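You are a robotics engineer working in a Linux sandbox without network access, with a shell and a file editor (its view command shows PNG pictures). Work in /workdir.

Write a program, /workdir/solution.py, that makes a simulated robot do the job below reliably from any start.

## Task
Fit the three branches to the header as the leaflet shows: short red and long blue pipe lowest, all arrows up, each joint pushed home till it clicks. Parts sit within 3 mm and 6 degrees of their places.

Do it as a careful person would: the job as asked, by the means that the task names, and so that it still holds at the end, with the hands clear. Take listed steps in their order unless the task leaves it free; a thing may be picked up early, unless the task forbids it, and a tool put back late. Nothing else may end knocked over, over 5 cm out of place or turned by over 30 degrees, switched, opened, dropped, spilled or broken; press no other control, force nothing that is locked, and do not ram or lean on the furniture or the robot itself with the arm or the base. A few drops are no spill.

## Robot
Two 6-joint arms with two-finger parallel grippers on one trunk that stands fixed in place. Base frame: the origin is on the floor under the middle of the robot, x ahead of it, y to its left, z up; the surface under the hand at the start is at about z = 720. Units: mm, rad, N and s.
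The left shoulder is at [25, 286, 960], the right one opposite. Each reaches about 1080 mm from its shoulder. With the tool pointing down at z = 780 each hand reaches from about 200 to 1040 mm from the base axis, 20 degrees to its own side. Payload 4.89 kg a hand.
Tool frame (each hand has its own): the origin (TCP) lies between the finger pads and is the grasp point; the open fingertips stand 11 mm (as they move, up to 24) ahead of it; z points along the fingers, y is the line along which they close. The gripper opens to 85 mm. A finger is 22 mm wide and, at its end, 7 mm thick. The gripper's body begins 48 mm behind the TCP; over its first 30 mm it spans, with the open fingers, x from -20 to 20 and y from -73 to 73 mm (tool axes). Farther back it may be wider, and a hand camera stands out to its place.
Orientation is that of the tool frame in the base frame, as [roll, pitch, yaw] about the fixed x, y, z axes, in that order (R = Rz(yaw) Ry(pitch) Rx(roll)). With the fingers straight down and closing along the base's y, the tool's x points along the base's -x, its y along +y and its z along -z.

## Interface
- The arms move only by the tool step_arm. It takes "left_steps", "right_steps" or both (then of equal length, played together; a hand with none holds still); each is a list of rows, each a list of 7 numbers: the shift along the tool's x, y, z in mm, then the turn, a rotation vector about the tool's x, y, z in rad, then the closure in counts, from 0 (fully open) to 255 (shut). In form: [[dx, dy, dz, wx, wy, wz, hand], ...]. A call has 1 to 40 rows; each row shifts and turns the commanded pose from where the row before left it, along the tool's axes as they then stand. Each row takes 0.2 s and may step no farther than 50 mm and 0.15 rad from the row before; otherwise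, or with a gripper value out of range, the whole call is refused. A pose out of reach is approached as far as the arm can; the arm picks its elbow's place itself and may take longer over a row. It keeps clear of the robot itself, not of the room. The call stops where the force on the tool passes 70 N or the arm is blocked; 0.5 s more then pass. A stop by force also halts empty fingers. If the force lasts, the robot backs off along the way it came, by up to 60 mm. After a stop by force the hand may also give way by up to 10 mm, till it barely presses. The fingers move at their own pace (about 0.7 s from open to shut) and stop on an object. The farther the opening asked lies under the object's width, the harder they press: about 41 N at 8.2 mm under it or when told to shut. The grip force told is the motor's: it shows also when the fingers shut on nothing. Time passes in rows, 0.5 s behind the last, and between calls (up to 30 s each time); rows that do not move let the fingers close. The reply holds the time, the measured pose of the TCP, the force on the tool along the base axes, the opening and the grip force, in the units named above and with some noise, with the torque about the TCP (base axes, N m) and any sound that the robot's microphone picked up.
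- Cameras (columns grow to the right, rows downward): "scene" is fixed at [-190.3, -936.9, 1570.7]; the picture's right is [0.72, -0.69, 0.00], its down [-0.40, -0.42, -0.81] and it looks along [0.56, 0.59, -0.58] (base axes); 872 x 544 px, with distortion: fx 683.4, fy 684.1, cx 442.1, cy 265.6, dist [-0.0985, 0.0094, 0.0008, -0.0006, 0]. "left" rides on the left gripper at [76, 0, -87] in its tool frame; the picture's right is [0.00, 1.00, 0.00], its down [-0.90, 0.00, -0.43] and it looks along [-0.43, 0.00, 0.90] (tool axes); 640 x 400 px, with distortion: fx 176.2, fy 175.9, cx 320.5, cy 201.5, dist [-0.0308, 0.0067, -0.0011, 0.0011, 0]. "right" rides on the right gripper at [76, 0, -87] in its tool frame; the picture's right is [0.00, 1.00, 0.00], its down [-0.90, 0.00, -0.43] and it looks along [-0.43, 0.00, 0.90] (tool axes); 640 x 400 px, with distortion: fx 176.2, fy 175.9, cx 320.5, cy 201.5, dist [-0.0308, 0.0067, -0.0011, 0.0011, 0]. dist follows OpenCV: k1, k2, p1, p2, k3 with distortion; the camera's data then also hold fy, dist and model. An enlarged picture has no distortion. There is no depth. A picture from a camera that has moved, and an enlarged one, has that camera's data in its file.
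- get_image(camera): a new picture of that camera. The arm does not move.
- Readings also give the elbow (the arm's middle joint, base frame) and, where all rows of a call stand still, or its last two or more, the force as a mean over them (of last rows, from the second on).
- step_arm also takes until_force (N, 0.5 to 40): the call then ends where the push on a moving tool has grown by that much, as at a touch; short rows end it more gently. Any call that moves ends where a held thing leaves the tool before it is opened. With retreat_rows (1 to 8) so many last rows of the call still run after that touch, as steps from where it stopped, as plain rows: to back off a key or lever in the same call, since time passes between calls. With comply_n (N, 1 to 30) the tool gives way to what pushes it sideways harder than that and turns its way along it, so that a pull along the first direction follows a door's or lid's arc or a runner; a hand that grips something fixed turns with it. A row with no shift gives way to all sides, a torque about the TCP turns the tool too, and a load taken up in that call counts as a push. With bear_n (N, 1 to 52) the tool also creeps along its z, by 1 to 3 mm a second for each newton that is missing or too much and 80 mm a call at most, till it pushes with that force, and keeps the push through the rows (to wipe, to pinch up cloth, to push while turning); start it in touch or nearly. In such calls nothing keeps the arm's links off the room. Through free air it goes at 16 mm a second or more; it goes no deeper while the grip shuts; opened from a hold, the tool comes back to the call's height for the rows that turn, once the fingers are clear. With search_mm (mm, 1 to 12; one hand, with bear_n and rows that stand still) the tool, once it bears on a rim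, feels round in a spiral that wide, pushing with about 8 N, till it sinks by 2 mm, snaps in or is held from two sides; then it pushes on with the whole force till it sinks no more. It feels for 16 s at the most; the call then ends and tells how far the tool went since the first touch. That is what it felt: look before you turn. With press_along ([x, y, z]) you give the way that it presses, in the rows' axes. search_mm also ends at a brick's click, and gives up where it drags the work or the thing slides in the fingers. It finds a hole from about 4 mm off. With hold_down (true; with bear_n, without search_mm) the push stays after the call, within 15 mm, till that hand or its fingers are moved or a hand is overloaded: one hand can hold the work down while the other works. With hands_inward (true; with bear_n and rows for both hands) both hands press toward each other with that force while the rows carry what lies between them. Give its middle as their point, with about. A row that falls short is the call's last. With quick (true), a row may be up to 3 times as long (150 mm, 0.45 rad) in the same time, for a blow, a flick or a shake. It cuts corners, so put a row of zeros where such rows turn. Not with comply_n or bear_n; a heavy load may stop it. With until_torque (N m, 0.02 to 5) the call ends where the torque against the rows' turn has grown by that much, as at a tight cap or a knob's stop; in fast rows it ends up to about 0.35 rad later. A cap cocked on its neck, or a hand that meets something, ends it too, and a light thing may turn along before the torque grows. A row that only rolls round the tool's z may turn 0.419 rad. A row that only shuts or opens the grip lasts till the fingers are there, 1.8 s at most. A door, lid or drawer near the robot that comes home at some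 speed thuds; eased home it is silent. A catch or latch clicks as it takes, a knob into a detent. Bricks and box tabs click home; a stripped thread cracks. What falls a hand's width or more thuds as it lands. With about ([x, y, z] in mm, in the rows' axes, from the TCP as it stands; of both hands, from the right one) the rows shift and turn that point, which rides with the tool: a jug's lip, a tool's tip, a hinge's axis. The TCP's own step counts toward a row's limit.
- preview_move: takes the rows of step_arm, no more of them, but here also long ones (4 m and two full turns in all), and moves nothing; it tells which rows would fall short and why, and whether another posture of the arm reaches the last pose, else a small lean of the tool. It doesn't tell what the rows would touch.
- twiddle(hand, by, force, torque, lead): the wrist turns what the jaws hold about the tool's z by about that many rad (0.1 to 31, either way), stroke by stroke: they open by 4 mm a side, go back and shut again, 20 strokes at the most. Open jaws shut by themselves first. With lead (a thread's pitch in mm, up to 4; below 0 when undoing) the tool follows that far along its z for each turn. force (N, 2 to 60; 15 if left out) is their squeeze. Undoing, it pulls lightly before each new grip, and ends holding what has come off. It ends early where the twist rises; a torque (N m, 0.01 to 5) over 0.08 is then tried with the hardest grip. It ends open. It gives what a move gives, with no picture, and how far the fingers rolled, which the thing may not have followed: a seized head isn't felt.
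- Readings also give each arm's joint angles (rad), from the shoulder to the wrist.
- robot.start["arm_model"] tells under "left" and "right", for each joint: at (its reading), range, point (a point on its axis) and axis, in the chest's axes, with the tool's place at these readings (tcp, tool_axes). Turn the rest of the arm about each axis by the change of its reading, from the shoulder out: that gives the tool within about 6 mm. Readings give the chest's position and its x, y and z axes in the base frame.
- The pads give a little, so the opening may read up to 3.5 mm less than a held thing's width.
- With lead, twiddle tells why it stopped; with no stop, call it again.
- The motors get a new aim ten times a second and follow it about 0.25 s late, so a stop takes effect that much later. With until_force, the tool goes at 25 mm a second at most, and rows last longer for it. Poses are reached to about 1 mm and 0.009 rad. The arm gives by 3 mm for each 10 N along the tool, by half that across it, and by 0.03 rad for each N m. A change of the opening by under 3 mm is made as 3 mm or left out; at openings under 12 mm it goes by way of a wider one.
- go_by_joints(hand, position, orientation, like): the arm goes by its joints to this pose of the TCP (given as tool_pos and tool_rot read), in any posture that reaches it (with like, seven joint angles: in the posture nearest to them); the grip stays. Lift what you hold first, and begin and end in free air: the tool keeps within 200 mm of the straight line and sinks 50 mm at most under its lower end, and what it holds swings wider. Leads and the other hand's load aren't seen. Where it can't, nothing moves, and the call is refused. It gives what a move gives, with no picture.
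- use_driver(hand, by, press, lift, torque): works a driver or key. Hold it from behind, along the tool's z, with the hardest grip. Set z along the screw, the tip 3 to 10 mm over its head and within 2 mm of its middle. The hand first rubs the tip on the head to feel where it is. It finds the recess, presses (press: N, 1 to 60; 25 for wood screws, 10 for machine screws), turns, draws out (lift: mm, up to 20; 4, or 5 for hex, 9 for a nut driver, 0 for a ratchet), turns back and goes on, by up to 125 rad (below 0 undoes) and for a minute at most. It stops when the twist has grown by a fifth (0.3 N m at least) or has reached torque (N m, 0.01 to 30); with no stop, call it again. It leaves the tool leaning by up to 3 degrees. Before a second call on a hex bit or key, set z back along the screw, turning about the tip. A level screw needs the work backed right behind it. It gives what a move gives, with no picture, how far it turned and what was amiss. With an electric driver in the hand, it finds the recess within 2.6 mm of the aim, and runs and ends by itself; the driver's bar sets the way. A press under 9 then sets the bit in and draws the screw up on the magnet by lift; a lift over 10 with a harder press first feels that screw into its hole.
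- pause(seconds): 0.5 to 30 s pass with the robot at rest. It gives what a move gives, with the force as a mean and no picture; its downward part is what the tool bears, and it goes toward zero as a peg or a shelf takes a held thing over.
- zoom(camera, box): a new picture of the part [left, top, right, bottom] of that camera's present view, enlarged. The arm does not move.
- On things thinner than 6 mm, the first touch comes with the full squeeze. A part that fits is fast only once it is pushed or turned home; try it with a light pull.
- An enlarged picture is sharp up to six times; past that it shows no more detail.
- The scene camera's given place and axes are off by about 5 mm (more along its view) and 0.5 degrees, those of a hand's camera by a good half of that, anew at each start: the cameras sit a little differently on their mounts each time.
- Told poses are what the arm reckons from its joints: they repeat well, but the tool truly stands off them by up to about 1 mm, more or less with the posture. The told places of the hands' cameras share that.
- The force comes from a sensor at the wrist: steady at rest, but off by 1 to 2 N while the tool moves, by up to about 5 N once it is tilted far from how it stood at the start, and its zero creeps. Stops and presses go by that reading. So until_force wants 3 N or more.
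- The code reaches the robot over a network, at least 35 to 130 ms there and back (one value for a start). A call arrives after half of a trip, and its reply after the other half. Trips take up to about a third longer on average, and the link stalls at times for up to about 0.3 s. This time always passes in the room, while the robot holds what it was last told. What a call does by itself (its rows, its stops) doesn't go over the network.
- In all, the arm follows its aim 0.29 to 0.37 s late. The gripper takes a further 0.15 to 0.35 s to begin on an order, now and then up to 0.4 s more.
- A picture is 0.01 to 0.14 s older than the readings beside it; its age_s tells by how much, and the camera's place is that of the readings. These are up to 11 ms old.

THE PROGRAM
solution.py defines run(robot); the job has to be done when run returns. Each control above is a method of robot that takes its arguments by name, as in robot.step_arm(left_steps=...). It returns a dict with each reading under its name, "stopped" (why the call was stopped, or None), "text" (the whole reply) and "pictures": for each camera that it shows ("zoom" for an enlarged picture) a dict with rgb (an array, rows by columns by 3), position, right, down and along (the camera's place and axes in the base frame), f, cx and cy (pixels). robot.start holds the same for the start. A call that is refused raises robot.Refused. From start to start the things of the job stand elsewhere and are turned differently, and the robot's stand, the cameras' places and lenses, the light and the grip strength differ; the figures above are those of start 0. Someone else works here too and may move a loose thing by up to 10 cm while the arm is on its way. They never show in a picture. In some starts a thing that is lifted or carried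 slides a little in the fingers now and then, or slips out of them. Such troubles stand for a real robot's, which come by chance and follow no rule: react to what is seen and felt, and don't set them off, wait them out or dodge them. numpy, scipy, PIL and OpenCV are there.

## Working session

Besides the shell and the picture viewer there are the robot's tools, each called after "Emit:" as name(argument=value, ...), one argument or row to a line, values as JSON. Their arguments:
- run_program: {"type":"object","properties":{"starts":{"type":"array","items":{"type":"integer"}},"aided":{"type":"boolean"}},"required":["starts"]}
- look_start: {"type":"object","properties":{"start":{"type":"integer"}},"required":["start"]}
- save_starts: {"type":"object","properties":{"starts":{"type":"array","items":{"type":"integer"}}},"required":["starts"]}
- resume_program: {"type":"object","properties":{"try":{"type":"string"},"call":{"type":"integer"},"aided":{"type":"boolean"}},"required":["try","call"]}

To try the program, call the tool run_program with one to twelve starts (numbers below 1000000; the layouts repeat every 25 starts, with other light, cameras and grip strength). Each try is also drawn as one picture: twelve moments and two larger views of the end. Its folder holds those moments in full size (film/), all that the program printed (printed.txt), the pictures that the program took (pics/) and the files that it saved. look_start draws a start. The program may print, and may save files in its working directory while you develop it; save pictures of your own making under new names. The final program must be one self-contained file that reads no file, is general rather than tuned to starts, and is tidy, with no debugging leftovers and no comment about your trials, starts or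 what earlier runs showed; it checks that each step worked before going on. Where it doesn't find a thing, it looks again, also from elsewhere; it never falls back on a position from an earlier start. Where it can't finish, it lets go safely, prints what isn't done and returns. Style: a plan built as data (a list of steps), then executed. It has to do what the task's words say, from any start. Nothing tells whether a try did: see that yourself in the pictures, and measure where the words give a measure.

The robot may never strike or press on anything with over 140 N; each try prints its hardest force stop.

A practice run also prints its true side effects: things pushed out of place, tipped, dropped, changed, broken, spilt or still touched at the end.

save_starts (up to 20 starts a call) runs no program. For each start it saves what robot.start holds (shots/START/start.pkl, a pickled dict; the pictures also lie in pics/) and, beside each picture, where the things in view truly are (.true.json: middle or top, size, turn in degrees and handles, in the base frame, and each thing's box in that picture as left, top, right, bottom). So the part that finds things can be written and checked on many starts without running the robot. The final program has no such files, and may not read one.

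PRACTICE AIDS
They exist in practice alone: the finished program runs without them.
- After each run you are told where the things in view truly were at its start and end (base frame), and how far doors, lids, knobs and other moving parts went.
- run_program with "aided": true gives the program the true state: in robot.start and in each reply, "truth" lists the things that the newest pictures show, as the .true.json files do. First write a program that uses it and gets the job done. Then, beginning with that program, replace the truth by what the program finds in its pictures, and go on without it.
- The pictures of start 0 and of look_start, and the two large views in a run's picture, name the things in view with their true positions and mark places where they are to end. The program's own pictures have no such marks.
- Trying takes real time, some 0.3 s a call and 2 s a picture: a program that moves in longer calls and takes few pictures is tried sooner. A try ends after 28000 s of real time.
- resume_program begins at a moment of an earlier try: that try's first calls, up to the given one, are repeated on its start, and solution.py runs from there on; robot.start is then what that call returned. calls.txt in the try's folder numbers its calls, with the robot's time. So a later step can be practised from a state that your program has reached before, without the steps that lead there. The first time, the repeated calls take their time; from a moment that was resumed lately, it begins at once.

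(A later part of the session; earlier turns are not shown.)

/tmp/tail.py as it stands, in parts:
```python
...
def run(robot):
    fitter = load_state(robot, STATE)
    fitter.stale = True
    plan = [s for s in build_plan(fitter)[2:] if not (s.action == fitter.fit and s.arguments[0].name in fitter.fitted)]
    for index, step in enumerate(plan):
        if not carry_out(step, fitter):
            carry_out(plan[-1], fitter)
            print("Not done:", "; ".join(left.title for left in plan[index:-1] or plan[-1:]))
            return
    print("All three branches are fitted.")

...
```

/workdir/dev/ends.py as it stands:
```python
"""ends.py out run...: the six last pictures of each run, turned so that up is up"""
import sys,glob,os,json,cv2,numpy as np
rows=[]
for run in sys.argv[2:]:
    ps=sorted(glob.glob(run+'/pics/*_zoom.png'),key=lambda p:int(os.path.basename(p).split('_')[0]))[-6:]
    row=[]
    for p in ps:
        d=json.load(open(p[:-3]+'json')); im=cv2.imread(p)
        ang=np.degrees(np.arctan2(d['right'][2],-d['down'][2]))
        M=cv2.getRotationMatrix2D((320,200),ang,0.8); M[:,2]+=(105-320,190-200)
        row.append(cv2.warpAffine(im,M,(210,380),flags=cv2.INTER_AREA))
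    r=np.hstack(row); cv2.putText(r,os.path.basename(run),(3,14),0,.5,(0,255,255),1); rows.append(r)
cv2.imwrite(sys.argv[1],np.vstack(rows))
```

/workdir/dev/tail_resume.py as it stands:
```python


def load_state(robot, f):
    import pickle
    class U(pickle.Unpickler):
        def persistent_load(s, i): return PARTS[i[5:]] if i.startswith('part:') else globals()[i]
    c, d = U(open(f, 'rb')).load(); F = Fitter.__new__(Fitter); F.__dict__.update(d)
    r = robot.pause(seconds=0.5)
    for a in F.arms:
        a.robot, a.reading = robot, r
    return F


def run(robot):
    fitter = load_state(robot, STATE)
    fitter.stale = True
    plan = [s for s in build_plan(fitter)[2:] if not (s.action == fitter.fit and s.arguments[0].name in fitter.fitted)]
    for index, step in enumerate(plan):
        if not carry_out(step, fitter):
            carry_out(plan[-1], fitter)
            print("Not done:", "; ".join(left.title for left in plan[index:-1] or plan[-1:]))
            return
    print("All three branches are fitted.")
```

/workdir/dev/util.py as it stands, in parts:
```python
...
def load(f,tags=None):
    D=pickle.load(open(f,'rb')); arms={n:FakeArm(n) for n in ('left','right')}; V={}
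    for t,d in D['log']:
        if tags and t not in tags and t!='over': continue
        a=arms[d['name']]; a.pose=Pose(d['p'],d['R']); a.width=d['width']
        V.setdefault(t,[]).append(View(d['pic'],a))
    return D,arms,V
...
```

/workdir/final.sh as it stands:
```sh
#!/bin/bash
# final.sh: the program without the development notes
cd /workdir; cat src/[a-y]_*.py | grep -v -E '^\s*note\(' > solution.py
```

Emit:
run_program(
  starts=[16,17,18,19,20],
)

```text
start 16: the program ran to its end; ended at 1362 s after 749 calls; force stops 0; side effects: none; picture: runs/037_start16/film.png
truly, at the start (base frame, mm): short red pipe middle [473.0, 286.0, 743.0], turned 148.0 degrees; check valve middle [603.0, -227.0, 746.0], turned 178.0 degrees; long red pipe middle [801.0, 376.0, 731.0], turned -161.0 degrees; red stop end middle [439.0, -251.0, 734.0], turned -97.0 degrees; long blue pipe middle [567.0, 474.0, 731.0], turned 70.0 degrees; ball valve middle [498.0, -178.0, 746.0], turned 97.0 degrees; short blue pipe middle [685.0, 377.0, 743.0], turned -129.0 degrees; blue stop end middle [497.0, -337.0, 746.0], turned 176.0 degrees; thick grey pipe middle [472.0, 353.0, 743.0], turned -163.0 degrees; pipe reducer middle [656.0, -421.0, 733.0], turned 76.0 degrees; thin grey pipe middle [598.0, 340.0, 780.0], turned -90.0 degrees; white stop end middle [474.0, 48.0, 742.0], turned -71.0 degrees; air vent middle [560.0, 524.0, 762.0], turned -90.0 degrees; blue thermometer middle [498.0, 524.0, 743.0], turned -90.0 degrees; air vent middle [560.0, 596.0, 762.0], turned -90.0 degrees; square parts block middle [529.0, 560.0, 733.0], turned -90.0 degrees
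truly, at the end (base frame, mm): short red pipe middle [588.0, 115.0, 815.0], turned -125.0 degrees; check valve middle [588.0, 115.0, 860.0], turned 90.0 degrees; long red pipe middle [588.0, 115.0, 917.0], turned 169.0 degrees; red stop end middle [588.0, 115.0, 957.0], turned -169.0 degrees; long blue pipe middle [588.0, 20.0, 826.0], turned -110.0 degrees; ball valve middle [581.0, 20.0, 885.0], turned -89.0 degrees; short blue pipe middle [588.0, 20.0, 934.0], turned 111.0 degrees; blue stop end middle [588.0, 20.0, 963.0], turned -125.0 degrees; thick grey pipe middle [588.0, -75.0, 815.0], turned -171.0 degrees; pipe reducer middle [588.0, -75.0, 855.0], turned -116.0 degrees; thin grey pipe middle [588.0, -75.0, 906.0], turned 15.0 degrees; white stop end middle [588.0, -75.0, 946.0], turned -164.0 degrees; red thermometer middle [498.0, 596.0, 743.0], turned -90.0 degrees; blue valve cap middle [483.0, 665.0, 735.0], turned -90.0 degrees; blue valve cap middle [483.0, 730.0, 735.0], turned -90.0 degrees; air vent middle [560.0, 596.0, 762.0], turned -90.0 degrees
All three branches are fitted.

start 17: the program ran to its end; ended at 1307 s after 763 calls; force stops 0; side effects: none; picture: runs/037_start17/film.png
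truly, at the start (base frame, mm): short red pipe middle [651.0, 284.0, 743.0], turned 91.0 degrees; check valve middle [484.0, -124.0, 734.0], turned 140.0 degrees; long red pipe middle [545.0, -36.0, 743.0], turned 0.0 degrees; red stop end middle [532.0, -424.0, 746.0], turned 43.0 degrees; long blue pipe middle [765.0, 181.0, 743.0], turned -21.0 degrees; ball valve middle [621.0, -386.0, 746.0], turned 144.0 degrees; short blue pipe middle [504.0, 81.0, 739.0], turned -144.0 degrees; blue stop end middle [781.0, -306.0, 746.0], turned 57.0 degrees; thick grey pipe middle [571.0, 329.0, 731.0], turned 74.0 degrees; pipe reducer middle [565.0, -291.0, 745.0], turned -63.0 degrees; thin grey pipe middle [648.0, 240.0, 780.0], turned -90.0 degrees; white stop end middle [704.0, -432.0, 742.0], turned 77.0 degrees; header stand middle [638.0, -80.0, 768.0], turned -90.0 degrees; header kit board middle [648.0, -80.0, 737.0], turned -90.0 degrees; air vent middle [610.0, 424.0, 762.0], turned -90.0 degrees; blue thermometer middle [548.0, 424.0, 743.0], turned -90.0 degrees
truly, at the end (base frame, mm): short red pipe middle [638.0, 15.0, 815.0], turned -149.0 degrees; check valve middle [638.0, 15.0, 860.0], turned 90.0 degrees; long red pipe middle [638.0, 15.0, 917.0], turned 148.0 degrees; red stop end middle [638.0, 15.0, 957.0], turned -169.0 degrees; long blue pipe middle [638.0, -80.0, 826.0], turned 156.0 degrees; ball valve middle [632.0, -80.0, 885.0], turned -89.0 degrees; short blue pipe middle [638.0, -80.0, 934.0], turned 156.0 degrees; blue stop end middle [638.0, -80.0, 963.0], turned -132.0 degrees; thick grey pipe middle [638.0, -175.0, 815.0], turned 19.0 degrees; pipe reducer middle [638.0, -175.0, 855.0], turned -108.0 degrees; thin grey pipe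 middle [638.0, -175.0, 906.0], turned 38.0 degrees; white stop end middle [638.0, -175.0, 946.0], turned -166.0 degrees; blue valve cap middle [533.0, 630.0, 735.0], turned -90.0 degrees; blue valve cap middle [533.0, 565.0, 735.0], turned -90.0 degrees; red thermometer middle [548.0, 496.0, 743.0], turned -90.0 degrees; blue valve cap middle [598.0, 630.0, 735.0], turned -90.0 degrees
All three branches are fitted.

start 18: the program ran to its end; ended at 1362 s after 786 calls; force stops 0; side effects: none; picture: runs/037_start18/film.png
truly, at the start (base frame, mm): short red pipe middle [487.0, 73.0, 743.0], turned -129.0 degrees; check valve middle [613.0, -291.0, 746.0], turned -105.0 degrees; long red pipe middle [651.0, 477.0, 731.0], turned 87.0 degrees; red stop end middle [495.0, 15.0, 746.0], turned -126.0 degrees; long blue pipe middle [705.0, 399.0, 743.0], turned -173.0 degrees; ball valve middle [489.0, -276.0, 746.0], turned -4.0 degrees; short blue pipe middle [482.0, 170.0, 743.0], turned -34.0 degrees; blue stop end middle [480.0, -37.0, 746.0], turned -136.0 degrees; thick grey pipe middle [474.0, 256.0, 743.0], turned -21.0 degrees; pipe reducer middle [440.0, -130.0, 733.0], turned -180.0 degrees; thin grey pipe middle [598.0, 390.0, 780.0], turned -90.0 degrees; white stop end middle [523.0, -227.0, 742.0], turned 116.0 degrees; header stand middle [588.0, 70.0, 768.0], turned -90.0 degrees; header kit board middle [598.0, 70.0, 737.0], turned -90.0 degrees; air vent middle [560.0, 574.0, 762.0], turned -90.0 degrees; blue thermometer middle [498.0, 574.0, 743.0], turned -90.0 degrees
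truly, at the end (base frame, mm): short red pipe middle [588.0, 165.0, 815.0], turned -169.0 degrees; check valve middle [588.0, 165.0, 860.0], turned -90.0 degrees; long red pipe middle [588.0, 165.0, 917.0], turned -55.0 degrees; red stop end middle [588.0, 165.0, 957.0], turned -143.0 degrees; long blue pipe middle [588.0, 70.0, 826.0], turned 173.0 degrees; ball valve middle [581.0, 70.0, 885.0], turned -89.0 degrees; short blue pipe middle [588.0, 70.0, 934.0], turned -152.0 degrees; blue stop end middle [588.0, 70.0, 963.0], turned -157.0 degrees; thick grey pipe middle [588.0, -25.0, 815.0], turned 93.0 degrees; pipe reducer middle [588.0, -25.0, 855.0], turned 137.0 degrees; thin grey pipe middle [588.0, -25.0, 906.0], turned 37.0 degrees; white stop end middle [588.0, -25.0, 946.0], turned -138.0 degrees; red thermometer middle [498.0, 646.0, 743.0], turned -90.0 degrees; blue thermometer middle [498.0, 574.0, 743.0], turned -90.0 degrees; blue valve cap middle [483.0, 715.0, 735.0], turned -90.0 degrees; air vent middle [560.0, 646.0, 762.0], turned -90.0 degrees
fit the thick grey pipe to the white branch: the fingers met something next to the thick grey pipe
fit the short blue pipe to the blue branch: the part slipped out of the left hand
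All three branches are fitted.

start 19: the program ran to its end; ended at 1377 s after 803 calls; force stops 0; side effects: none; picture: runs/037_start19/film.png
truly, at the start (base frame, mm): short red pipe middle [530.0, 322.0, 743.0], turned -54.0 degrees; check valve middle [440.0, -208.0, 734.0], turned -166.0 degrees; long red pipe middle [464.0, 336.0, 742.0], turned -143.0 degrees; red stop end middle [484.0, 51.0, 746.0], turned -29.0 degrees; long blue pipe middle [593.0, 564.0, 731.0], turned -99.0 degrees; ball valve middle [646.0, -182.0, 746.0], turned 145.0 degrees; short blue pipe middle [487.0, 476.0, 743.0], turned -153.0 degrees; blue stop end middle [492.0, 194.0, 746.0], turned -72.0 degrees; thick grey pipe middle [693.0, 345.0, 743.0], turned -60.0 degrees; pipe reducer middle [671.0, -132.0, 745.0], turned 34.0 degrees; thin grey pipe middle [598.0, 440.0, 780.0], turned -90.0 degrees; white stop end middle [740.0, -255.0, 730.0], turned -1.0 degrees; air vent middle [560.0, 624.0, 762.0], turned -90.0 degrees; blue thermometer middle [498.0, 624.0, 743.0], turned -90.0 degrees; air vent middle [560.0, 696.0, 762.0], turned -90.0 degrees; square parts block middle [529.0, 660.0, 733.0], turned -90.0 degrees
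truly, at the end (base frame, mm): short red pipe middle [588.0, 215.0, 815.0], turned 122.0 degrees; check valve middle [588.0, 215.0, 860.0], turned 90.0 degrees; long red pipe middle [588.0, 215.0, 917.0], turned 99.0 degrees; red stop end middle [588.0, 215.0, 957.0], turned -114.0 degrees; long blue pipe middle [588.0, 120.0, 826.0], turned -143.0 degrees; ball valve middle [581.0, 120.0, 885.0], turned -88.0 degrees; short blue pipe middle [588.0, 120.0, 934.0], turned 157.0 degrees; blue stop end middle [588.0, 120.0, 963.0], turned -150.0 degrees; thick grey pipe middle [588.0, 25.0, 815.0], turned -170.0 degrees; pipe reducer middle [588.0, 25.0, 855.0], turned -158.0 degrees; thin grey pipe middle [588.0, 25.0, 906.0], turned 15.0 degrees; white stop end middle [588.0, 25.0, 946.0], turned -135.0 degrees; blue thermometer middle [498.0, 624.0, 743.0], turned -90.0 degrees; red thermometer middle [498.0, 696.0, 743.0], turned -90.0 degrees; air vent middle [560.0, 624.0, 762.0], turned -90.0 degrees; air vent middle [560.0, 696.0, 762.0], turned -90.0 degrees
fit the long red pipe to the red branch: the long red pipe does not come into line
All three branches are fitted.

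start 20: the program ran to its end; ended at 1354 s after 699 calls; force stops 0; side effects: none; picture: runs/037_start20/film.png
truly, at the start (base frame, mm): short red pipe middle [695.0, 489.0, 731.0], turned 61.0 degrees; check valve middle [539.0, -249.0, 746.0], turned -177.0 degrees; long red pipe middle [750.0, 493.0, 731.0], turned -118.0 degrees; red stop end middle [761.0, -225.0, 746.0], turned 88.0 degrees; long blue pipe middle [583.0, 459.0, 731.0], turned -103.0 degrees; ball valve middle [606.0, -292.0, 746.0], turned -164.0 degrees; short blue pipe middle [612.0, 232.0, 743.0], turned -90.0 degrees; blue stop end middle [637.0, -440.0, 734.0], turned 108.0 degrees; thick grey pipe middle [533.0, 219.0, 743.0], turned -7.0 degrees; pipe reducer middle [533.0, -116.0, 745.0], turned -34.0 degrees; thin grey pipe middle [648.0, 340.0, 780.0], turned -90.0 degrees; white stop end middle [685.0, -314.0, 742.0], turned -37.0 degrees; header stand middle [638.0, 20.0, 768.0], turned -90.0 degrees; header kit board middle [648.0, 20.0, 737.0], turned -90.0 degrees; air vent middle [610.0, 524.0, 762.0], turned -90.0 degrees; blue thermometer middle [548.0, 524.0, 743.0], turned -90.0 degrees
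truly, at the end (base frame, mm): short red pipe middle [638.0, 115.0, 815.0], turned -31.0 degrees; check valve middle [638.0, 115.0, 860.0], turned 91.0 degrees; long red pipe middle [638.0, 115.0, 917.0], turned -45.0 degrees; red stop end middle [638.0, 115.0, 957.0], turned 127.0 degrees; long blue pipe middle [638.0, 20.0, 826.0], turned -171.0 degrees; ball valve middle [631.0, 20.0, 885.0], turned -89.0 degrees; short blue pipe middle [638.0, 20.0, 934.0], turned -112.0 degrees; blue stop end middle [638.0, 20.0, 963.0], turned -177.0 degrees; thick grey pipe middle [638.0, -75.0, 815.0], turned -177.0 degrees; pipe reducer middle [638.0, -75.0, 855.0], turned -133.0 degrees; thin grey pipe middle [638.0, -75.0, 906.0], turned 45.0 degrees; white stop end middle [638.0, -75.0, 946.0], turned -136.0 degrees; red thermometer middle [548.0, 596.0, 743.0], turned -90.0 degrees; blue valve cap middle [533.0, 665.0, 735.0], turned -90.0 degrees; blue valve cap middle [533.0, 730.0, 735.0], turned -90.0 degrees; blue thermometer middle [548.0, 524.0, 743.0], turned -90.0 degrees
All three branches are fitted.
```

```bash
cd /workdir; python3 dev/ends.py /tmp/e.png runs/037_start16 runs/037_start17 runs/037_start18; python3 dev/ends.py /tmp/e2.png runs/037_start19 runs/037_start20; for s in 16 17 18 19 20; do tail -3 runs/037_start$s/printed.txt; done
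```

```text
All three branches are fitted.
All three branches are fitted.
fit the thick grey pipe to the white branch: the fingers met something next to the thick grey pipe
fit the short blue pipe to the blue branch: the part slipped out of the left hand
All three branches are fitted.
fit the long red pipe to the red branch: the long red pipe does not come into line
All three branches are fitted.
All three branches are fitted.
```

View /tmp/e.png

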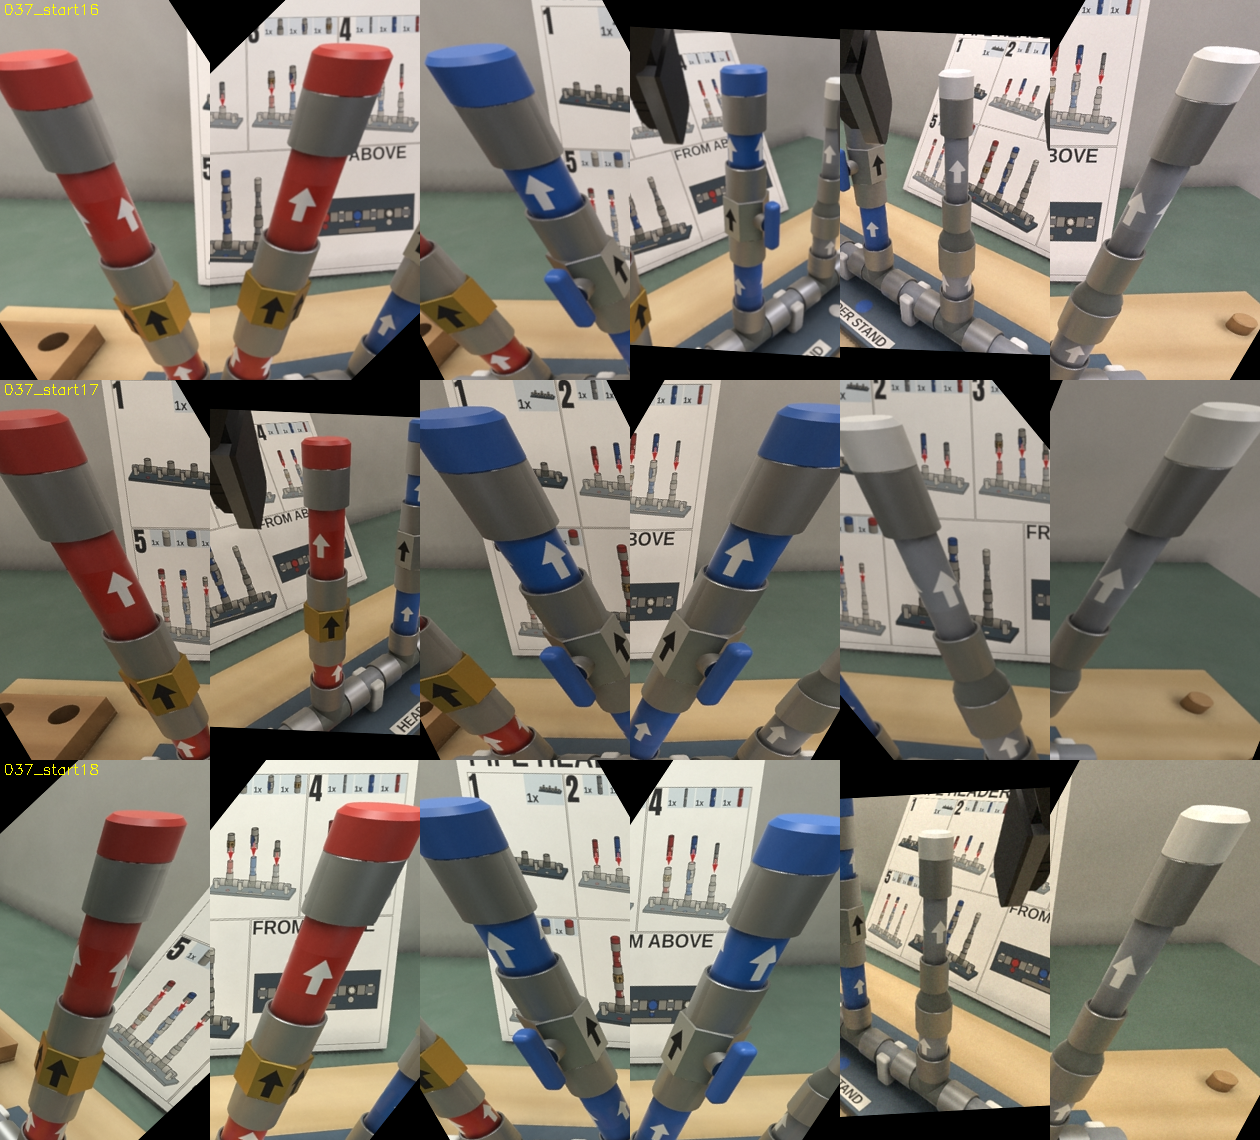

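View /tmp/e2.png

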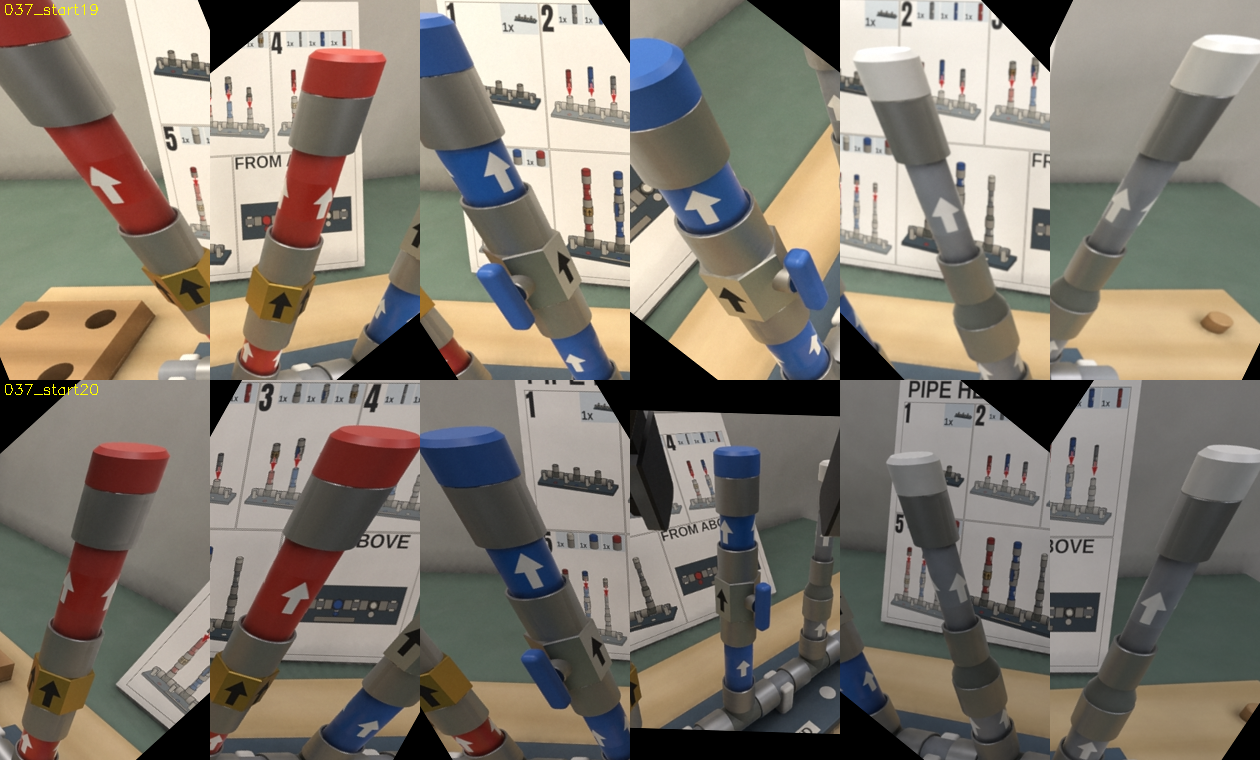

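```bash
cd /workdir && (cat src/z_run.py dev/tail_resume.py; echo 'STATE = "/workdir/dev/state15.pkl"') > /tmp/tail.py; sed -i 's/    fitter.stale = True/    fitter.stale = True\n    for a in fitter.arms:\n        a.closure = -1\n        a.open_to(60)/; s/    plan = \[s for s in build_plan/    plan = [replace(s, tries=3) for s in build_plan/' /tmp/tail.py; ./build.sh /tmp/tail.py; python3 -c "import solution"; tail -22 solution.py
```

```text
    c, d = U(open(f, 'rb')).load(); F = Fitter.__new__(Fitter); F.__dict__.update(d)
    r = robot.pause(seconds=0.5)
    for a in F.arms:
        a.robot, a.reading = robot, r
    return F


def run(robot):
    fitter = load_state(robot, STATE)
    fitter.stale = True
    for a in fitter.arms:
        a.closure = -1
        a.open_to(60)
    plan = [replace(s, tries=3) for s in build_plan(fitter)[2:] if not (s.action == fitter.fit and s.arguments[0].name in fitter.fitted)]
    for index, step in enumerate(plan):
        if not carry_out(step, fitter):
            carry_out(plan[-1], fitter)
            print("Not done:", "; ".join(left.title for left in plan[index:-1] or plan[-1:]))
            return
    print("All three branches are fitted.")

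STATE = "/workdir/dev/state15.pkl"
```

Emit:
resume_program(
  try="036_start15",
  call=850,
)

```text
start 15: the program ran to its end; ended at 1992 s after 236 calls; force stops 0; side effects: none; picture: runs/038_start15/film.png
truly, at the start (base frame, mm): short red pipe middle [541.0, 460.0, 731.0], turned -93.0 degrees; check valve middle [577.0, -330.0, 746.0], turned 175.0 degrees; long red pipe middle [464.0, 167.0, 743.0], turned 12.0 degrees; red stop end middle [370.0, -74.0, 734.0], turned 139.0 degrees; long blue pipe middle [434.0, 363.0, 743.0], turned -50.0 degrees; ball valve middle [723.0, -388.0, 734.0], turned 123.0 degrees; short blue pipe middle [716.0, 294.0, 731.0], turned -1.0 degrees; blue stop end middle [781.0, -288.0, 734.0], turned -54.0 degrees; thick grey pipe middle [421.0, 219.0, 743.0], turned -84.0 degrees; pipe reducer middle [516.0, -252.0, 745.0], turned -27.0 degrees; thin grey pipe middle [548.0, 340.0, 780.0], turned -90.0 degrees; white stop end middle [665.0, -288.0, 742.0], turned -58.0 degrees; leaflet middle [820.0, 9.0, 853.0], turned -92.0 degrees; header stand middle [538.0, 20.0, 768.0], turned -90.0 degrees; header kit board middle [548.0, 20.0, 737.0], turned -90.0 degrees; air vent middle [510.0, 524.0, 762.0], turned -90.0 degrees
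truly, at the end (base frame, mm): short red pipe middle [538.0, 115.0, 815.0], turned -169.0 degrees; check valve middle [538.0, 115.0, 860.0], turned 89.0 degrees; long red pipe middle [538.0, 115.0, 917.0], turned 166.0 degrees; red stop end middle [538.0, 115.0, 957.0], turned 80.0 degrees; long blue pipe middle [538.0, 20.0, 826.0], turned 154.0 degrees; ball valve middle [531.0, 20.0, 885.0], turned -92.0 degrees; short blue pipe middle [538.0, 20.0, 934.0], turned 4.0 degrees; blue stop end middle [538.0, 20.0, 963.0], turned 108.0 degrees; thick grey pipe middle [538.0, -75.0, 815.0], turned 168.0 degrees; pipe reducer middle [538.0, -75.0, 855.0], turned -171.0 degrees; thin grey pipe middle [538.0, -75.0, 906.0], turned 32.0 degrees; white stop end middle [538.0, -75.0, 946.0], turned 55.0 degrees; red thermometer middle [448.0, 596.0, 743.0], turned -90.0 degrees; blue valve cap middle [433.0, 665.0, 735.0], turned -90.0 degrees; air vent middle [510.0, 596.0, 762.0], turned -90.0 degrees; blue valve cap middle [433.0, 730.0, 735.0], turned -90.0 degrees
All three branches are fitted.
```

```bash
cd /workdir && cat runs/038_start15/notes.txt | cut -c1-200; ./final.sh; cmp solution.py v/final_037.py && echo "solution.py == final_037"
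```

```text
== fit the white stop end to the white branch 1629.0
  found white stop end [-93.87 590.14   7.44] [ 0.44  0.9  -0.01] 0.42 0.05
  inspect white stop end [-93.95 592.95   4.32] [0.48 0.88 0.04] 0.09 0.01
  propped white stop end 3 [ 0.53  5.99 -0.13 -0.16 -0.05  0.99  0.28] [ 10.88   6.69 -14.17   0.99  -0.01   0.12   0.26]
  propped white stop end 3 [-2.64  7.86  1.49  0.01  0.    1.    0.26] [-1.19 25.46  3.58 -0.13 -0.6   0.79  0.29]
  propped white stop end 3 [-2.54  1.02  0.32 -0.01 -0.07  1.    0.18] [-4.12 -9.14 16.51 -0.85 -0.39  0.35  0.41]
  found white stop end [-13.91 577.64   9.78] [0.79 0.6  0.17] 0.59 0.11
  inspect white stop end [-15.98 570.01  10.24] [0.75 0.64 0.19] 0.07 0.02
  propped white stop end 2 [-5.92  4.07  3.3   0.02  0.02  1.    0.79] [-6.03 14.37 25.91 -0.23 -0.59 -0.78  0.55]
  inspect white stop end [-366.18 -175.5    18.78] [0.02 0.02 1.  ] 0.67 0.58
  pick white stop end right Grip 4.23 s 5.0 th 60.0 reach 0 True open 36
  last look [ 0.68 -1.42  0.  ] [0.74]
  down [-0.52 -0.52  0.08] False [ 0.7 -1.1  1. ]
  shut 20.1 19.6 [ 0.6 -1.1  1.2] 44.3
  in hand [-0.85 -1.22  1.27] 0.31 [0.65]
  in hand [ 1.26  1.86 -2.63] 0.42 [0.71]
  laid [ 0.68 -0.95  1.74] True [-176.   -132.     11.13]
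  inspect white stop end [-177.37 -130.66   10.42] [ 0.7  -0.71  0.02] 0.61 0.25
  pick white stop end left Grip 1.35 s 0.0 th 62.0 reach 4 False open 36
  last look [0.06 0.75 0.01] [0.75]
  down [-0.22 -0.28 -0.3 ] False [0.2 0.  1.8]
  shut 19.7 20.0 [0.6 0.3 1.5] 44.5
  in hand [ 0.9  -1.65 -1.67] 0.87 [0.8]
  in hand [-0.72  0.82 -0.65] 0.23 [0.89]
  line up [-0.91 -0.25 -1.11] 1.41 [0.76 0.63] base [1.5  0.16 0.74] [0.89 0.81]
  lower 20.35 8 [ 0.24 -0.68  8.09] [ 0.4  1.5 -1. ] False False
  lower 13.59 26 [-0.37 -0.38  1.27] [ 0.9  1.9 15. ] False False
  lower 6.77 34 [-0.81 -0.17  0.52] [ 1.3  2.7 27.1] False True
  in joint [ 1.66 -0.62  1.4 ] 0.43 spin 0.0 [0.79 0.76]
== check the red branch 1938.4
  check short red pipe [-0.71  0.01 -0.  ] [0.26 0.4 ] [0.7  0.48]
  check check valve [-0.92 -0.08  1.93] [0.75 0.72] [0.91 0.25]
  check long red pipe [-1.1  -0.51 -0.01] [0.83 0.98] [0.79 0.45]
  check red stop end [-1.36 -0.84  1.88] [0.77 0.83] 
== check the blue branch 1954.5
  check long blue pipe [0.42 0.45 0.  ] [0.85 0.84] [0.93 0.51]
  check ball valve [0.4  0.14 1.19] [0.68 0.74] [0.9  0.28]
  check short blue pipe [0.59 0.08 0.  ] [1.06 0.39] [0.73 0.55]
  check blue stop end [ 0.52 -0.16  1.62] [0.89 0.86] 
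== check the white branch 1966.9
  check thick grey pipe [ 1.17 -0.42  0.  ] [0.52 0.83] [0.85 0.53]
  check reducer [ 0.87 -0.22  0.79] [0.8  0.76] 
  check thin grey pipe [ 0.78 -0.57  0.  ] [0.88 0.67] [0.83 0.57]
  check white stop end [ 0.52 -0.88  1.19] [0.75 0.7 ] 
== clear the hands 1985.3
!! All three branches are fitted.
solution.py == final_037
```

Emit:
run_program(
  starts=[21,22,23,24,240],
)

```text
start 21: the program ran to its end; ended at 1503 s after 738 calls; force stops 0; side effects: none; picture: runs/039_start21/film.png
truly, at the start (base frame, mm): short red pipe middle [449.0, 438.0, 738.0], turned 141.0 degrees; check valve middle [607.0, -216.0, 746.0], turned 177.0 degrees; long red pipe middle [601.0, 526.0, 731.0], turned 88.0 degrees; red stop end middle [516.0, -126.0, 746.0], turned -2.0 degrees; long blue pipe middle [745.0, 411.0, 731.0], turned -5.0 degrees; ball valve middle [748.0, -230.0, 737.0], turned 0.0 degrees; short blue pipe middle [728.0, 541.0, 731.0], turned 60.0 degrees; blue stop end middle [687.0, -353.0, 734.0], turned -132.0 degrees; thick grey pipe middle [556.0, 437.0, 743.0], turned 77.0 degrees; pipe reducer middle [459.0, -31.0, 739.0], turned 129.0 degrees; thin grey pipe middle [598.0, 390.0, 780.0], turned -90.0 degrees; white stop end middle [508.0, 119.0, 742.0], turned 60.0 degrees; header stand middle [588.0, 70.0, 768.0], turned -90.0 degrees; air vent middle [560.0, 574.0, 762.0], turned -90.0 degrees; blue thermometer middle [498.0, 574.0, 743.0], turned -90.0 degrees; air vent middle [560.0, 646.0, 762.0], turned -90.0 degrees
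truly, at the end (base frame, mm): short red pipe middle [588.0, 165.0, 815.0], turned 168.0 degrees; check valve middle [588.0, 165.0, 860.0], turned 90.0 degrees; long red pipe middle [588.0, 165.0, 917.0], turned 140.0 degrees; red stop end middle [588.0, 165.0, 957.0], turned -152.0 degrees; long blue pipe middle [588.0, 70.0, 826.0], turned 118.0 degrees; ball valve middle [581.0, 70.0, 885.0], turned -90.0 degrees; short blue pipe middle [588.0, 70.0, 934.0], turned -25.0 degrees; blue stop end middle [588.0, 70.0, 963.0], turned 94.0 degrees; thick grey pipe middle [588.0, -25.0, 815.0], turned 176.0 degrees; pipe reducer middle [588.0, -25.0, 855.0], turned -162.0 degrees; thin grey pipe middle [588.0, -25.0, 906.0], turned 16.0 degrees; white stop end middle [588.0, -25.0, 946.0], turned -162.0 degrees; red thermometer middle [498.0, 646.0, 743.0], turned -90.0 degrees; blue thermometer middle [498.0, 574.0, 743.0], turned -90.0 degrees; blue valve cap middle [483.0, 715.0, 735.0], turned -90.0 degrees; air vent middle [560.0, 646.0, 762.0], turned -90.0 degrees
All three branches are fitted.

start 22: the program ran to its end; ended at 1259 s after 711 calls; force stops 0; side effects: none; picture: runs/039_start22/film.png
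truly, at the start (base frame, mm): short red pipe middle [494.0, 120.0, 743.0], turned -32.0 degrees; check valve middle [720.0, -464.0, 734.0], turned -66.0 degrees; long red pipe middle [443.0, 254.0, 743.0], turned -37.0 degrees; red stop end middle [626.0, -483.0, 734.0], turned -24.0 degrees; long blue pipe middle [604.0, 365.0, 731.0], turned 83.0 degrees; ball valve middle [471.0, -336.0, 746.0], turned -36.0 degrees; short blue pipe middle [447.0, 137.0, 743.0], turned 55.0 degrees; blue stop end middle [386.0, -193.0, 734.0], turned 157.0 degrees; thick grey pipe middle [712.0, 131.0, 731.0], turned -23.0 degrees; pipe reducer middle [552.0, -438.0, 745.0], turned -76.0 degrees; thin grey pipe middle [548.0, 240.0, 780.0], turned -90.0 degrees; white stop end middle [390.0, -56.0, 730.0], turned -175.0 degrees; header stand middle [538.0, -80.0, 768.0], turned -90.0 degrees; header kit board middle [548.0, -80.0, 737.0], turned -90.0 degrees; leaflet middle [815.0, -107.0, 853.0], turned -90.0 degrees
truly, at the end (base frame, mm): short red pipe middle [538.0, 15.0, 815.0], turned 131.0 degrees; check valve middle [538.0, 15.0, 860.0], turned 90.0 degrees; long red pipe middle [538.0, 15.0, 917.0], turned 132.0 degrees; red stop end middle [538.0, 15.0, 957.0], turned -106.0 degrees; long blue pipe middle [538.0, -80.0, 826.0], turned 177.0 degrees; ball valve middle [532.0, -80.0, 885.0], turned -90.0 degrees; short blue pipe middle [538.0, -80.0, 934.0], turned -179.0 degrees; blue stop end middle [538.0, -80.0, 963.0], turned 55.0 degrees; thick grey pipe middle [538.0, -175.0, 815.0], turned -32.0 degrees; pipe reducer middle [538.0, -175.0, 855.0], turned -78.0 degrees; thin grey pipe middle [538.0, -175.0, 906.0], turned 16.0 degrees; white stop end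 middle [538.0, -175.0, 946.0], turned -84.0 degrees; blue valve cap middle [433.0, 630.0, 735.0], turned -90.0 degrees; blue valve cap middle [433.0, 565.0, 735.0], turned -90.0 degrees; blue valve cap middle [498.0, 630.0, 735.0], turned -90.0 degrees; red thermometer middle [448.0, 496.0, 743.0], turned -90.0 degrees
All three branches are fitted.

start 23: the program ran to its end; ended at 1286 s after 670 calls; force stops 0; side effects: none; picture: runs/039_start23/film.png
truly, at the start (base frame, mm): short red pipe middle [420.0, 273.0, 743.0], turned 163.0 degrees; check valve middle [422.0, -230.0, 746.0], turned 160.0 degrees; long red pipe middle [421.0, 352.0, 743.0], turned -6.0 degrees; red stop end middle [398.0, 126.0, 734.0], turned -180.0 degrees; long blue pipe middle [683.0, 366.0, 742.0], turned 40.0 degrees; ball valve middle [396.0, -110.0, 734.0], turned -170.0 degrees; short blue pipe middle [474.0, 476.0, 743.0], turned -92.0 degrees; blue stop end middle [453.0, -58.0, 746.0], turned 78.0 degrees; thick grey pipe middle [481.0, 315.0, 743.0], turned -16.0 degrees; pipe reducer middle [700.0, -155.0, 732.0], turned -13.0 degrees; thin grey pipe middle [548.0, 440.0, 780.0], turned -90.0 degrees; white stop end middle [528.0, -148.0, 742.0], turned -76.0 degrees; air vent middle [510.0, 624.0, 762.0], turned -90.0 degrees; blue thermometer middle [448.0, 624.0, 743.0], turned -90.0 degrees; air vent middle [510.0, 696.0, 762.0], turned -90.0 degrees; square parts block middle [479.0, 660.0, 733.0], turned -90.0 degrees
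truly, at the end (base frame, mm): short red pipe middle [538.0, 215.0, 815.0], turned 107.0 degrees; check valve middle [538.0, 215.0, 860.0], turned 90.0 degrees; long red pipe middle [538.0, 215.0, 917.0], turned 125.0 degrees; red stop end middle [538.0, 215.0, 957.0], turned 151.0 degrees; long blue pipe middle [538.0, 120.0, 826.0], turned -170.0 degrees; ball valve middle [531.0, 120.0, 885.0], turned -90.0 degrees; short blue pipe middle [538.0, 120.0, 934.0], turned -152.0 degrees; blue stop end middle [538.0, 120.0, 963.0], turned -169.0 degrees; thick grey pipe middle [538.0, 25.0, 815.0], turned -144.0 degrees; pipe reducer middle [538.0, 25.0, 855.0], turned 174.0 degrees; thin grey pipe middle [538.0, 25.0, 906.0], turned 14.0 degrees; white stop end middle [538.0, 25.0, 946.0], turned -127.0 degrees; blue thermometer middle [448.0, 624.0, 743.0], turned -90.0 degrees; red thermometer middle [448.0, 696.0, 743.0], turned -90.0 degrees; air vent middle [510.0, 624.0, 762.0], turned -90.0 degrees; air vent middle [510.0, 696.0, 762.0], turned -90.0 degrees
All three branches are fitted.

start 24: the program ran to its end; ended at 1394 s after 777 calls; force stops 0; side effects: none; picture: runs/039_start24/film.png
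truly, at the start (base frame, mm): short red pipe middle [544.0, 123.0, 743.0], turned 13.0 degrees; check valve middle [538.0, -326.0, 746.0], turned -180.0 degrees; long red pipe middle [545.0, 179.0, 743.0], turned 61.0 degrees; red stop end middle [543.0, -122.0, 746.0], turned -64.0 degrees; long blue pipe middle [764.0, 252.0, 743.0], turned 0.0 degrees; ball valve middle [542.0, -420.0, 738.0], turned -146.0 degrees; short blue pipe middle [531.0, 51.0, 743.0], turned -46.0 degrees; blue stop end middle [664.0, -399.0, 746.0], turned -80.0 degrees; thick grey pipe middle [662.0, 413.0, 731.0], turned 90.0 degrees; pipe reducer middle [503.0, -202.0, 739.0], turned 115.0 degrees; thin grey pipe middle [648.0, 290.0, 780.0], turned -90.0 degrees; white stop end middle [561.0, -168.0, 742.0], turned -179.0 degrees; header stand middle [638.0, -30.0, 768.0], turned -90.0 degrees; header kit board middle [648.0, -30.0, 737.0], turned -90.0 degrees; air vent middle [610.0, 474.0, 762.0], turned -90.0 degrees; blue thermometer middle [548.0, 474.0, 743.0], turned -90.0 degrees
truly, at the end (base frame, mm): short red pipe middle [638.0, 65.0, 815.0], turned 149.0 degrees; check valve middle [638.0, 65.0, 860.0], turned 90.0 degrees; long red pipe middle [638.0, 65.0, 917.0], turned 133.0 degrees; red stop end middle [638.0, 65.0, 957.0], turned -175.0 degrees; long blue pipe middle [638.0, -30.0, 826.0], turned 160.0 degrees; ball valve middle [632.0, -30.0, 885.0], turned -89.0 degrees; short blue pipe middle [638.0, -30.0, 934.0], turned -104.0 degrees; blue stop end middle [638.0, -30.0, 963.0], turned -109.0 degrees; thick grey pipe middle [638.0, -125.0, 815.0], turned -55.0 degrees; pipe reducer middle [638.0, -125.0, 855.0], turned -155.0 degrees; thin grey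 pipe middle [638.0, -125.0, 906.0], turned 44.0 degrees; white stop end middle [638.0, -125.0, 946.0], turned -148.0 degrees; blue valve cap middle [533.0, 680.0, 735.0], turned -90.0 degrees; blue valve cap middle [533.0, 615.0, 735.0], turned -90.0 degrees; red thermometer middle [548.0, 546.0, 743.0], turned -90.0 degrees; blue valve cap middle [598.0, 680.0, 735.0], turned -90.0 degrees
fit the thick grey pipe to the white branch: the thick grey pipe has moved
fit the short blue pipe to the blue branch: the part slipped out of the left hand
All three branches are fitted.

start 240: the program ran to its end; ended at 1618 s after 790 calls; force stops 0; side effects: none; picture: runs/039_start240/film.png
truly, at the start (base frame, mm): short red pipe middle [541.0, 460.0, 731.0], turned -93.0 degrees; check valve middle [577.0, -330.0, 746.0], turned 175.0 degrees; long red pipe middle [464.0, 167.0, 743.0], turned 12.0 degrees; red stop end middle [370.0, -74.0, 734.0], turned 139.0 degrees; long blue pipe middle [434.0, 363.0, 743.0], turned -50.0 degrees; ball valve middle [723.0, -388.0, 734.0], turned 123.0 degrees; short blue pipe middle [716.0, 294.0, 731.0], turned -1.0 degrees; blue stop end middle [781.0, -288.0, 734.0], turned -54.0 degrees; thick grey pipe middle [421.0, 219.0, 743.0], turned -84.0 degrees; pipe reducer middle [516.0, -252.0, 745.0], turned -27.0 degrees; thin grey pipe middle [548.0, 340.0, 780.0], turned -90.0 degrees; white stop end middle [665.0, -288.0, 742.0], turned -58.0 degrees; header stand middle [538.0, 20.0, 768.0], turned -90.0 degrees; header kit board middle [548.0, 20.0, 737.0], turned -90.0 degrees; air vent middle [510.0, 524.0, 762.0], turned -90.0 degrees; leaflet middle [820.0, 9.0, 853.0], turned -92.0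 degrees
truly, at the end (base frame, mm): short red pipe middle [538.0, 115.0, 815.0], turned 173.0 degrees; check valve middle [538.0, 115.0, 860.0], turned 90.0 degrees; long red pipe middle [538.0, 115.0, 917.0], turned 167.0 degrees; red stop end middle [538.0, 115.0, 957.0], turned 88.0 degrees; long blue pipe middle [538.0, 20.0, 826.0], turned 158.0 degrees; ball valve middle [531.0, 20.0, 885.0], turned -91.0 degrees; short blue pipe middle [538.0, 20.0, 934.0], turned -9.0 degrees; blue stop end middle [538.0, 20.0, 963.0], turned 101.0 degrees; thick grey pipe middle [538.0, -75.0, 815.0], turned 164.0 degrees; pipe reducer middle [538.0, -75.0, 855.0], turned -176.0 degrees; thin grey pipe middle [538.0, -75.0, 906.0], turned 15.0 degrees; white stop end middle [538.0, -75.0, 946.0], turned 144.0 degrees; red thermometer middle [448.0, 596.0, 743.0], turned -90.0 degrees; blue valve cap middle [433.0, 665.0, 735.0], turned -90.0 degrees; air vent middle [510.0, 596.0, 762.0], turned -90.0 degrees; blue valve cap middle [433.0, 730.0, 735.0], turned -90.0 degrees
fit the check valve to the red branch: the check valve has moved
All three branches are fitted.
```

```bash
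cd /workdir; python3 dev/ends.py /tmp/e.png runs/039_start21 runs/039_start22 runs/039_start23; python3 dev/ends.py /tmp/e2.png runs/039_start24 runs/039_start240
cat > /tmp/low.py <<'EOF'
import glob,json,numpy as np,cv2
S={'037_start16':(588,20),'037_start17':(638,-80),'037_start18':(588,70),'037_start19':(588,120),'037_start20':(638,20),'039_start21':(588,70),'039_start22':(538,-80),'039_start23':(538,120),'039_start24':(638,-30),'039_start240':(538,20)}
rows=[]
for r,(x,y) in S.items():
    fs=sorted(glob.glob(f'/workdir/runs/{r}/pics/*_zoom.json'),key=lambda f:int(f.split('/')[-1].split('_')[0]))[-6:]
    row=[]
    for k,f in enumerate(fs):
        j=json.load(open(f)); im=cv2.imread(f[:-4]+'png')
        P=np.array([x,y+(95,0,-95)[k//2],(815,826,815)[k//2]]); c=np.array(j['position'])
        side=np.cross(P-c,[0,0,1.]); side/=np.linalg.norm(side)
        a,b=np.meshgrid(np.linspace(-22,22,104),np.linspace(34,-34,160))
        d=P+a[...,None]*side+b[...,None]*np.array([0,0,1.])-c; z=d@j['along']
        u=(j['cx']+j['f']*(d@j['right'])/z).astype(np.float32); v=(j['cy']+j['f']*(d@j['down'])/z).astype(np.float32)
        row.append(cv2.remap(im,u,v,cv2.INTER_CUBIC))
    row=np.hstack(row); cv2.putText(row,r[4:],(2,12),0,.45,(0,255,255),1); rows.append(np.pad(row,((0,4),(0,12),(0,0))))
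cv2.imwrite('/tmp/low.png',np.vstack([np.hstack(rows[i:i+2]) for i in range(0,10,2)]))
EOF
python3 /tmp/low.py; cmp solution.py v/final_037.py && cmp solution.py runs/039_start24/solution.py && cmp solution.py runs/037_start16/solution.py && echo same; grep -n -i "note(\|open(\|pickle\|truth\|debug" solution.py; tail -48 solution.py
```

```text
same
            self.park(arm)


# ---------------------------------------------------------------- the plan

@dataclass
class Step:
    title: str
    action: object
    arguments: tuple = ()
    tries: int = 3


def build_plan(fitter):
    """The leaflet's layers from the bottom up; the middle branch goes first, while there is room beside it."""
    steps = [Step("find the header", fitter.find_header), Step("find the parts", fitter.survey, (SURVEYS[0],))]
    for layer, branch in product(range(4), ("blue", "red", "white")):
        part = PARTS[BRANCHES[branch][layer]]
        steps.append(Step(f"fit the {part.name} to the {branch} branch", fitter.fit, (part,), tries=10))
    steps += [Step(f"check the {branch} branch", fitter.check_branch, (branch,)) for branch in BRANCHES]
    return steps + [Step("clear the hands", fitter.clear_hands)]


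def carry_out(step, fitter):
    """Tries the step until it has worked, or the same trouble keeps coming back; tells whether it worked."""
    troubles = []
    for _ in range(step.tries):
        try:
            step.action(*step.arguments)
            return True
        except (Trouble, ValueError) as trouble:
            print(f"{step.title}: {trouble}")
            troubles.append(str(trouble))
            fitter.recover()
        if troubles[-4:] == 4 * troubles[-1:]:
            break
    return False


def run(robot):
    fitter = Fitter(robot)
    plan = build_plan(fitter)
    for index, step in enumerate(plan):
        if not carry_out(step, fitter):
            carry_out(plan[-1], fitter)
            print("Not done:", "; ".join(left.title for left in plan[index:-1] or plan[-1:]))
            return
    print("All three branches are fitted.")
```

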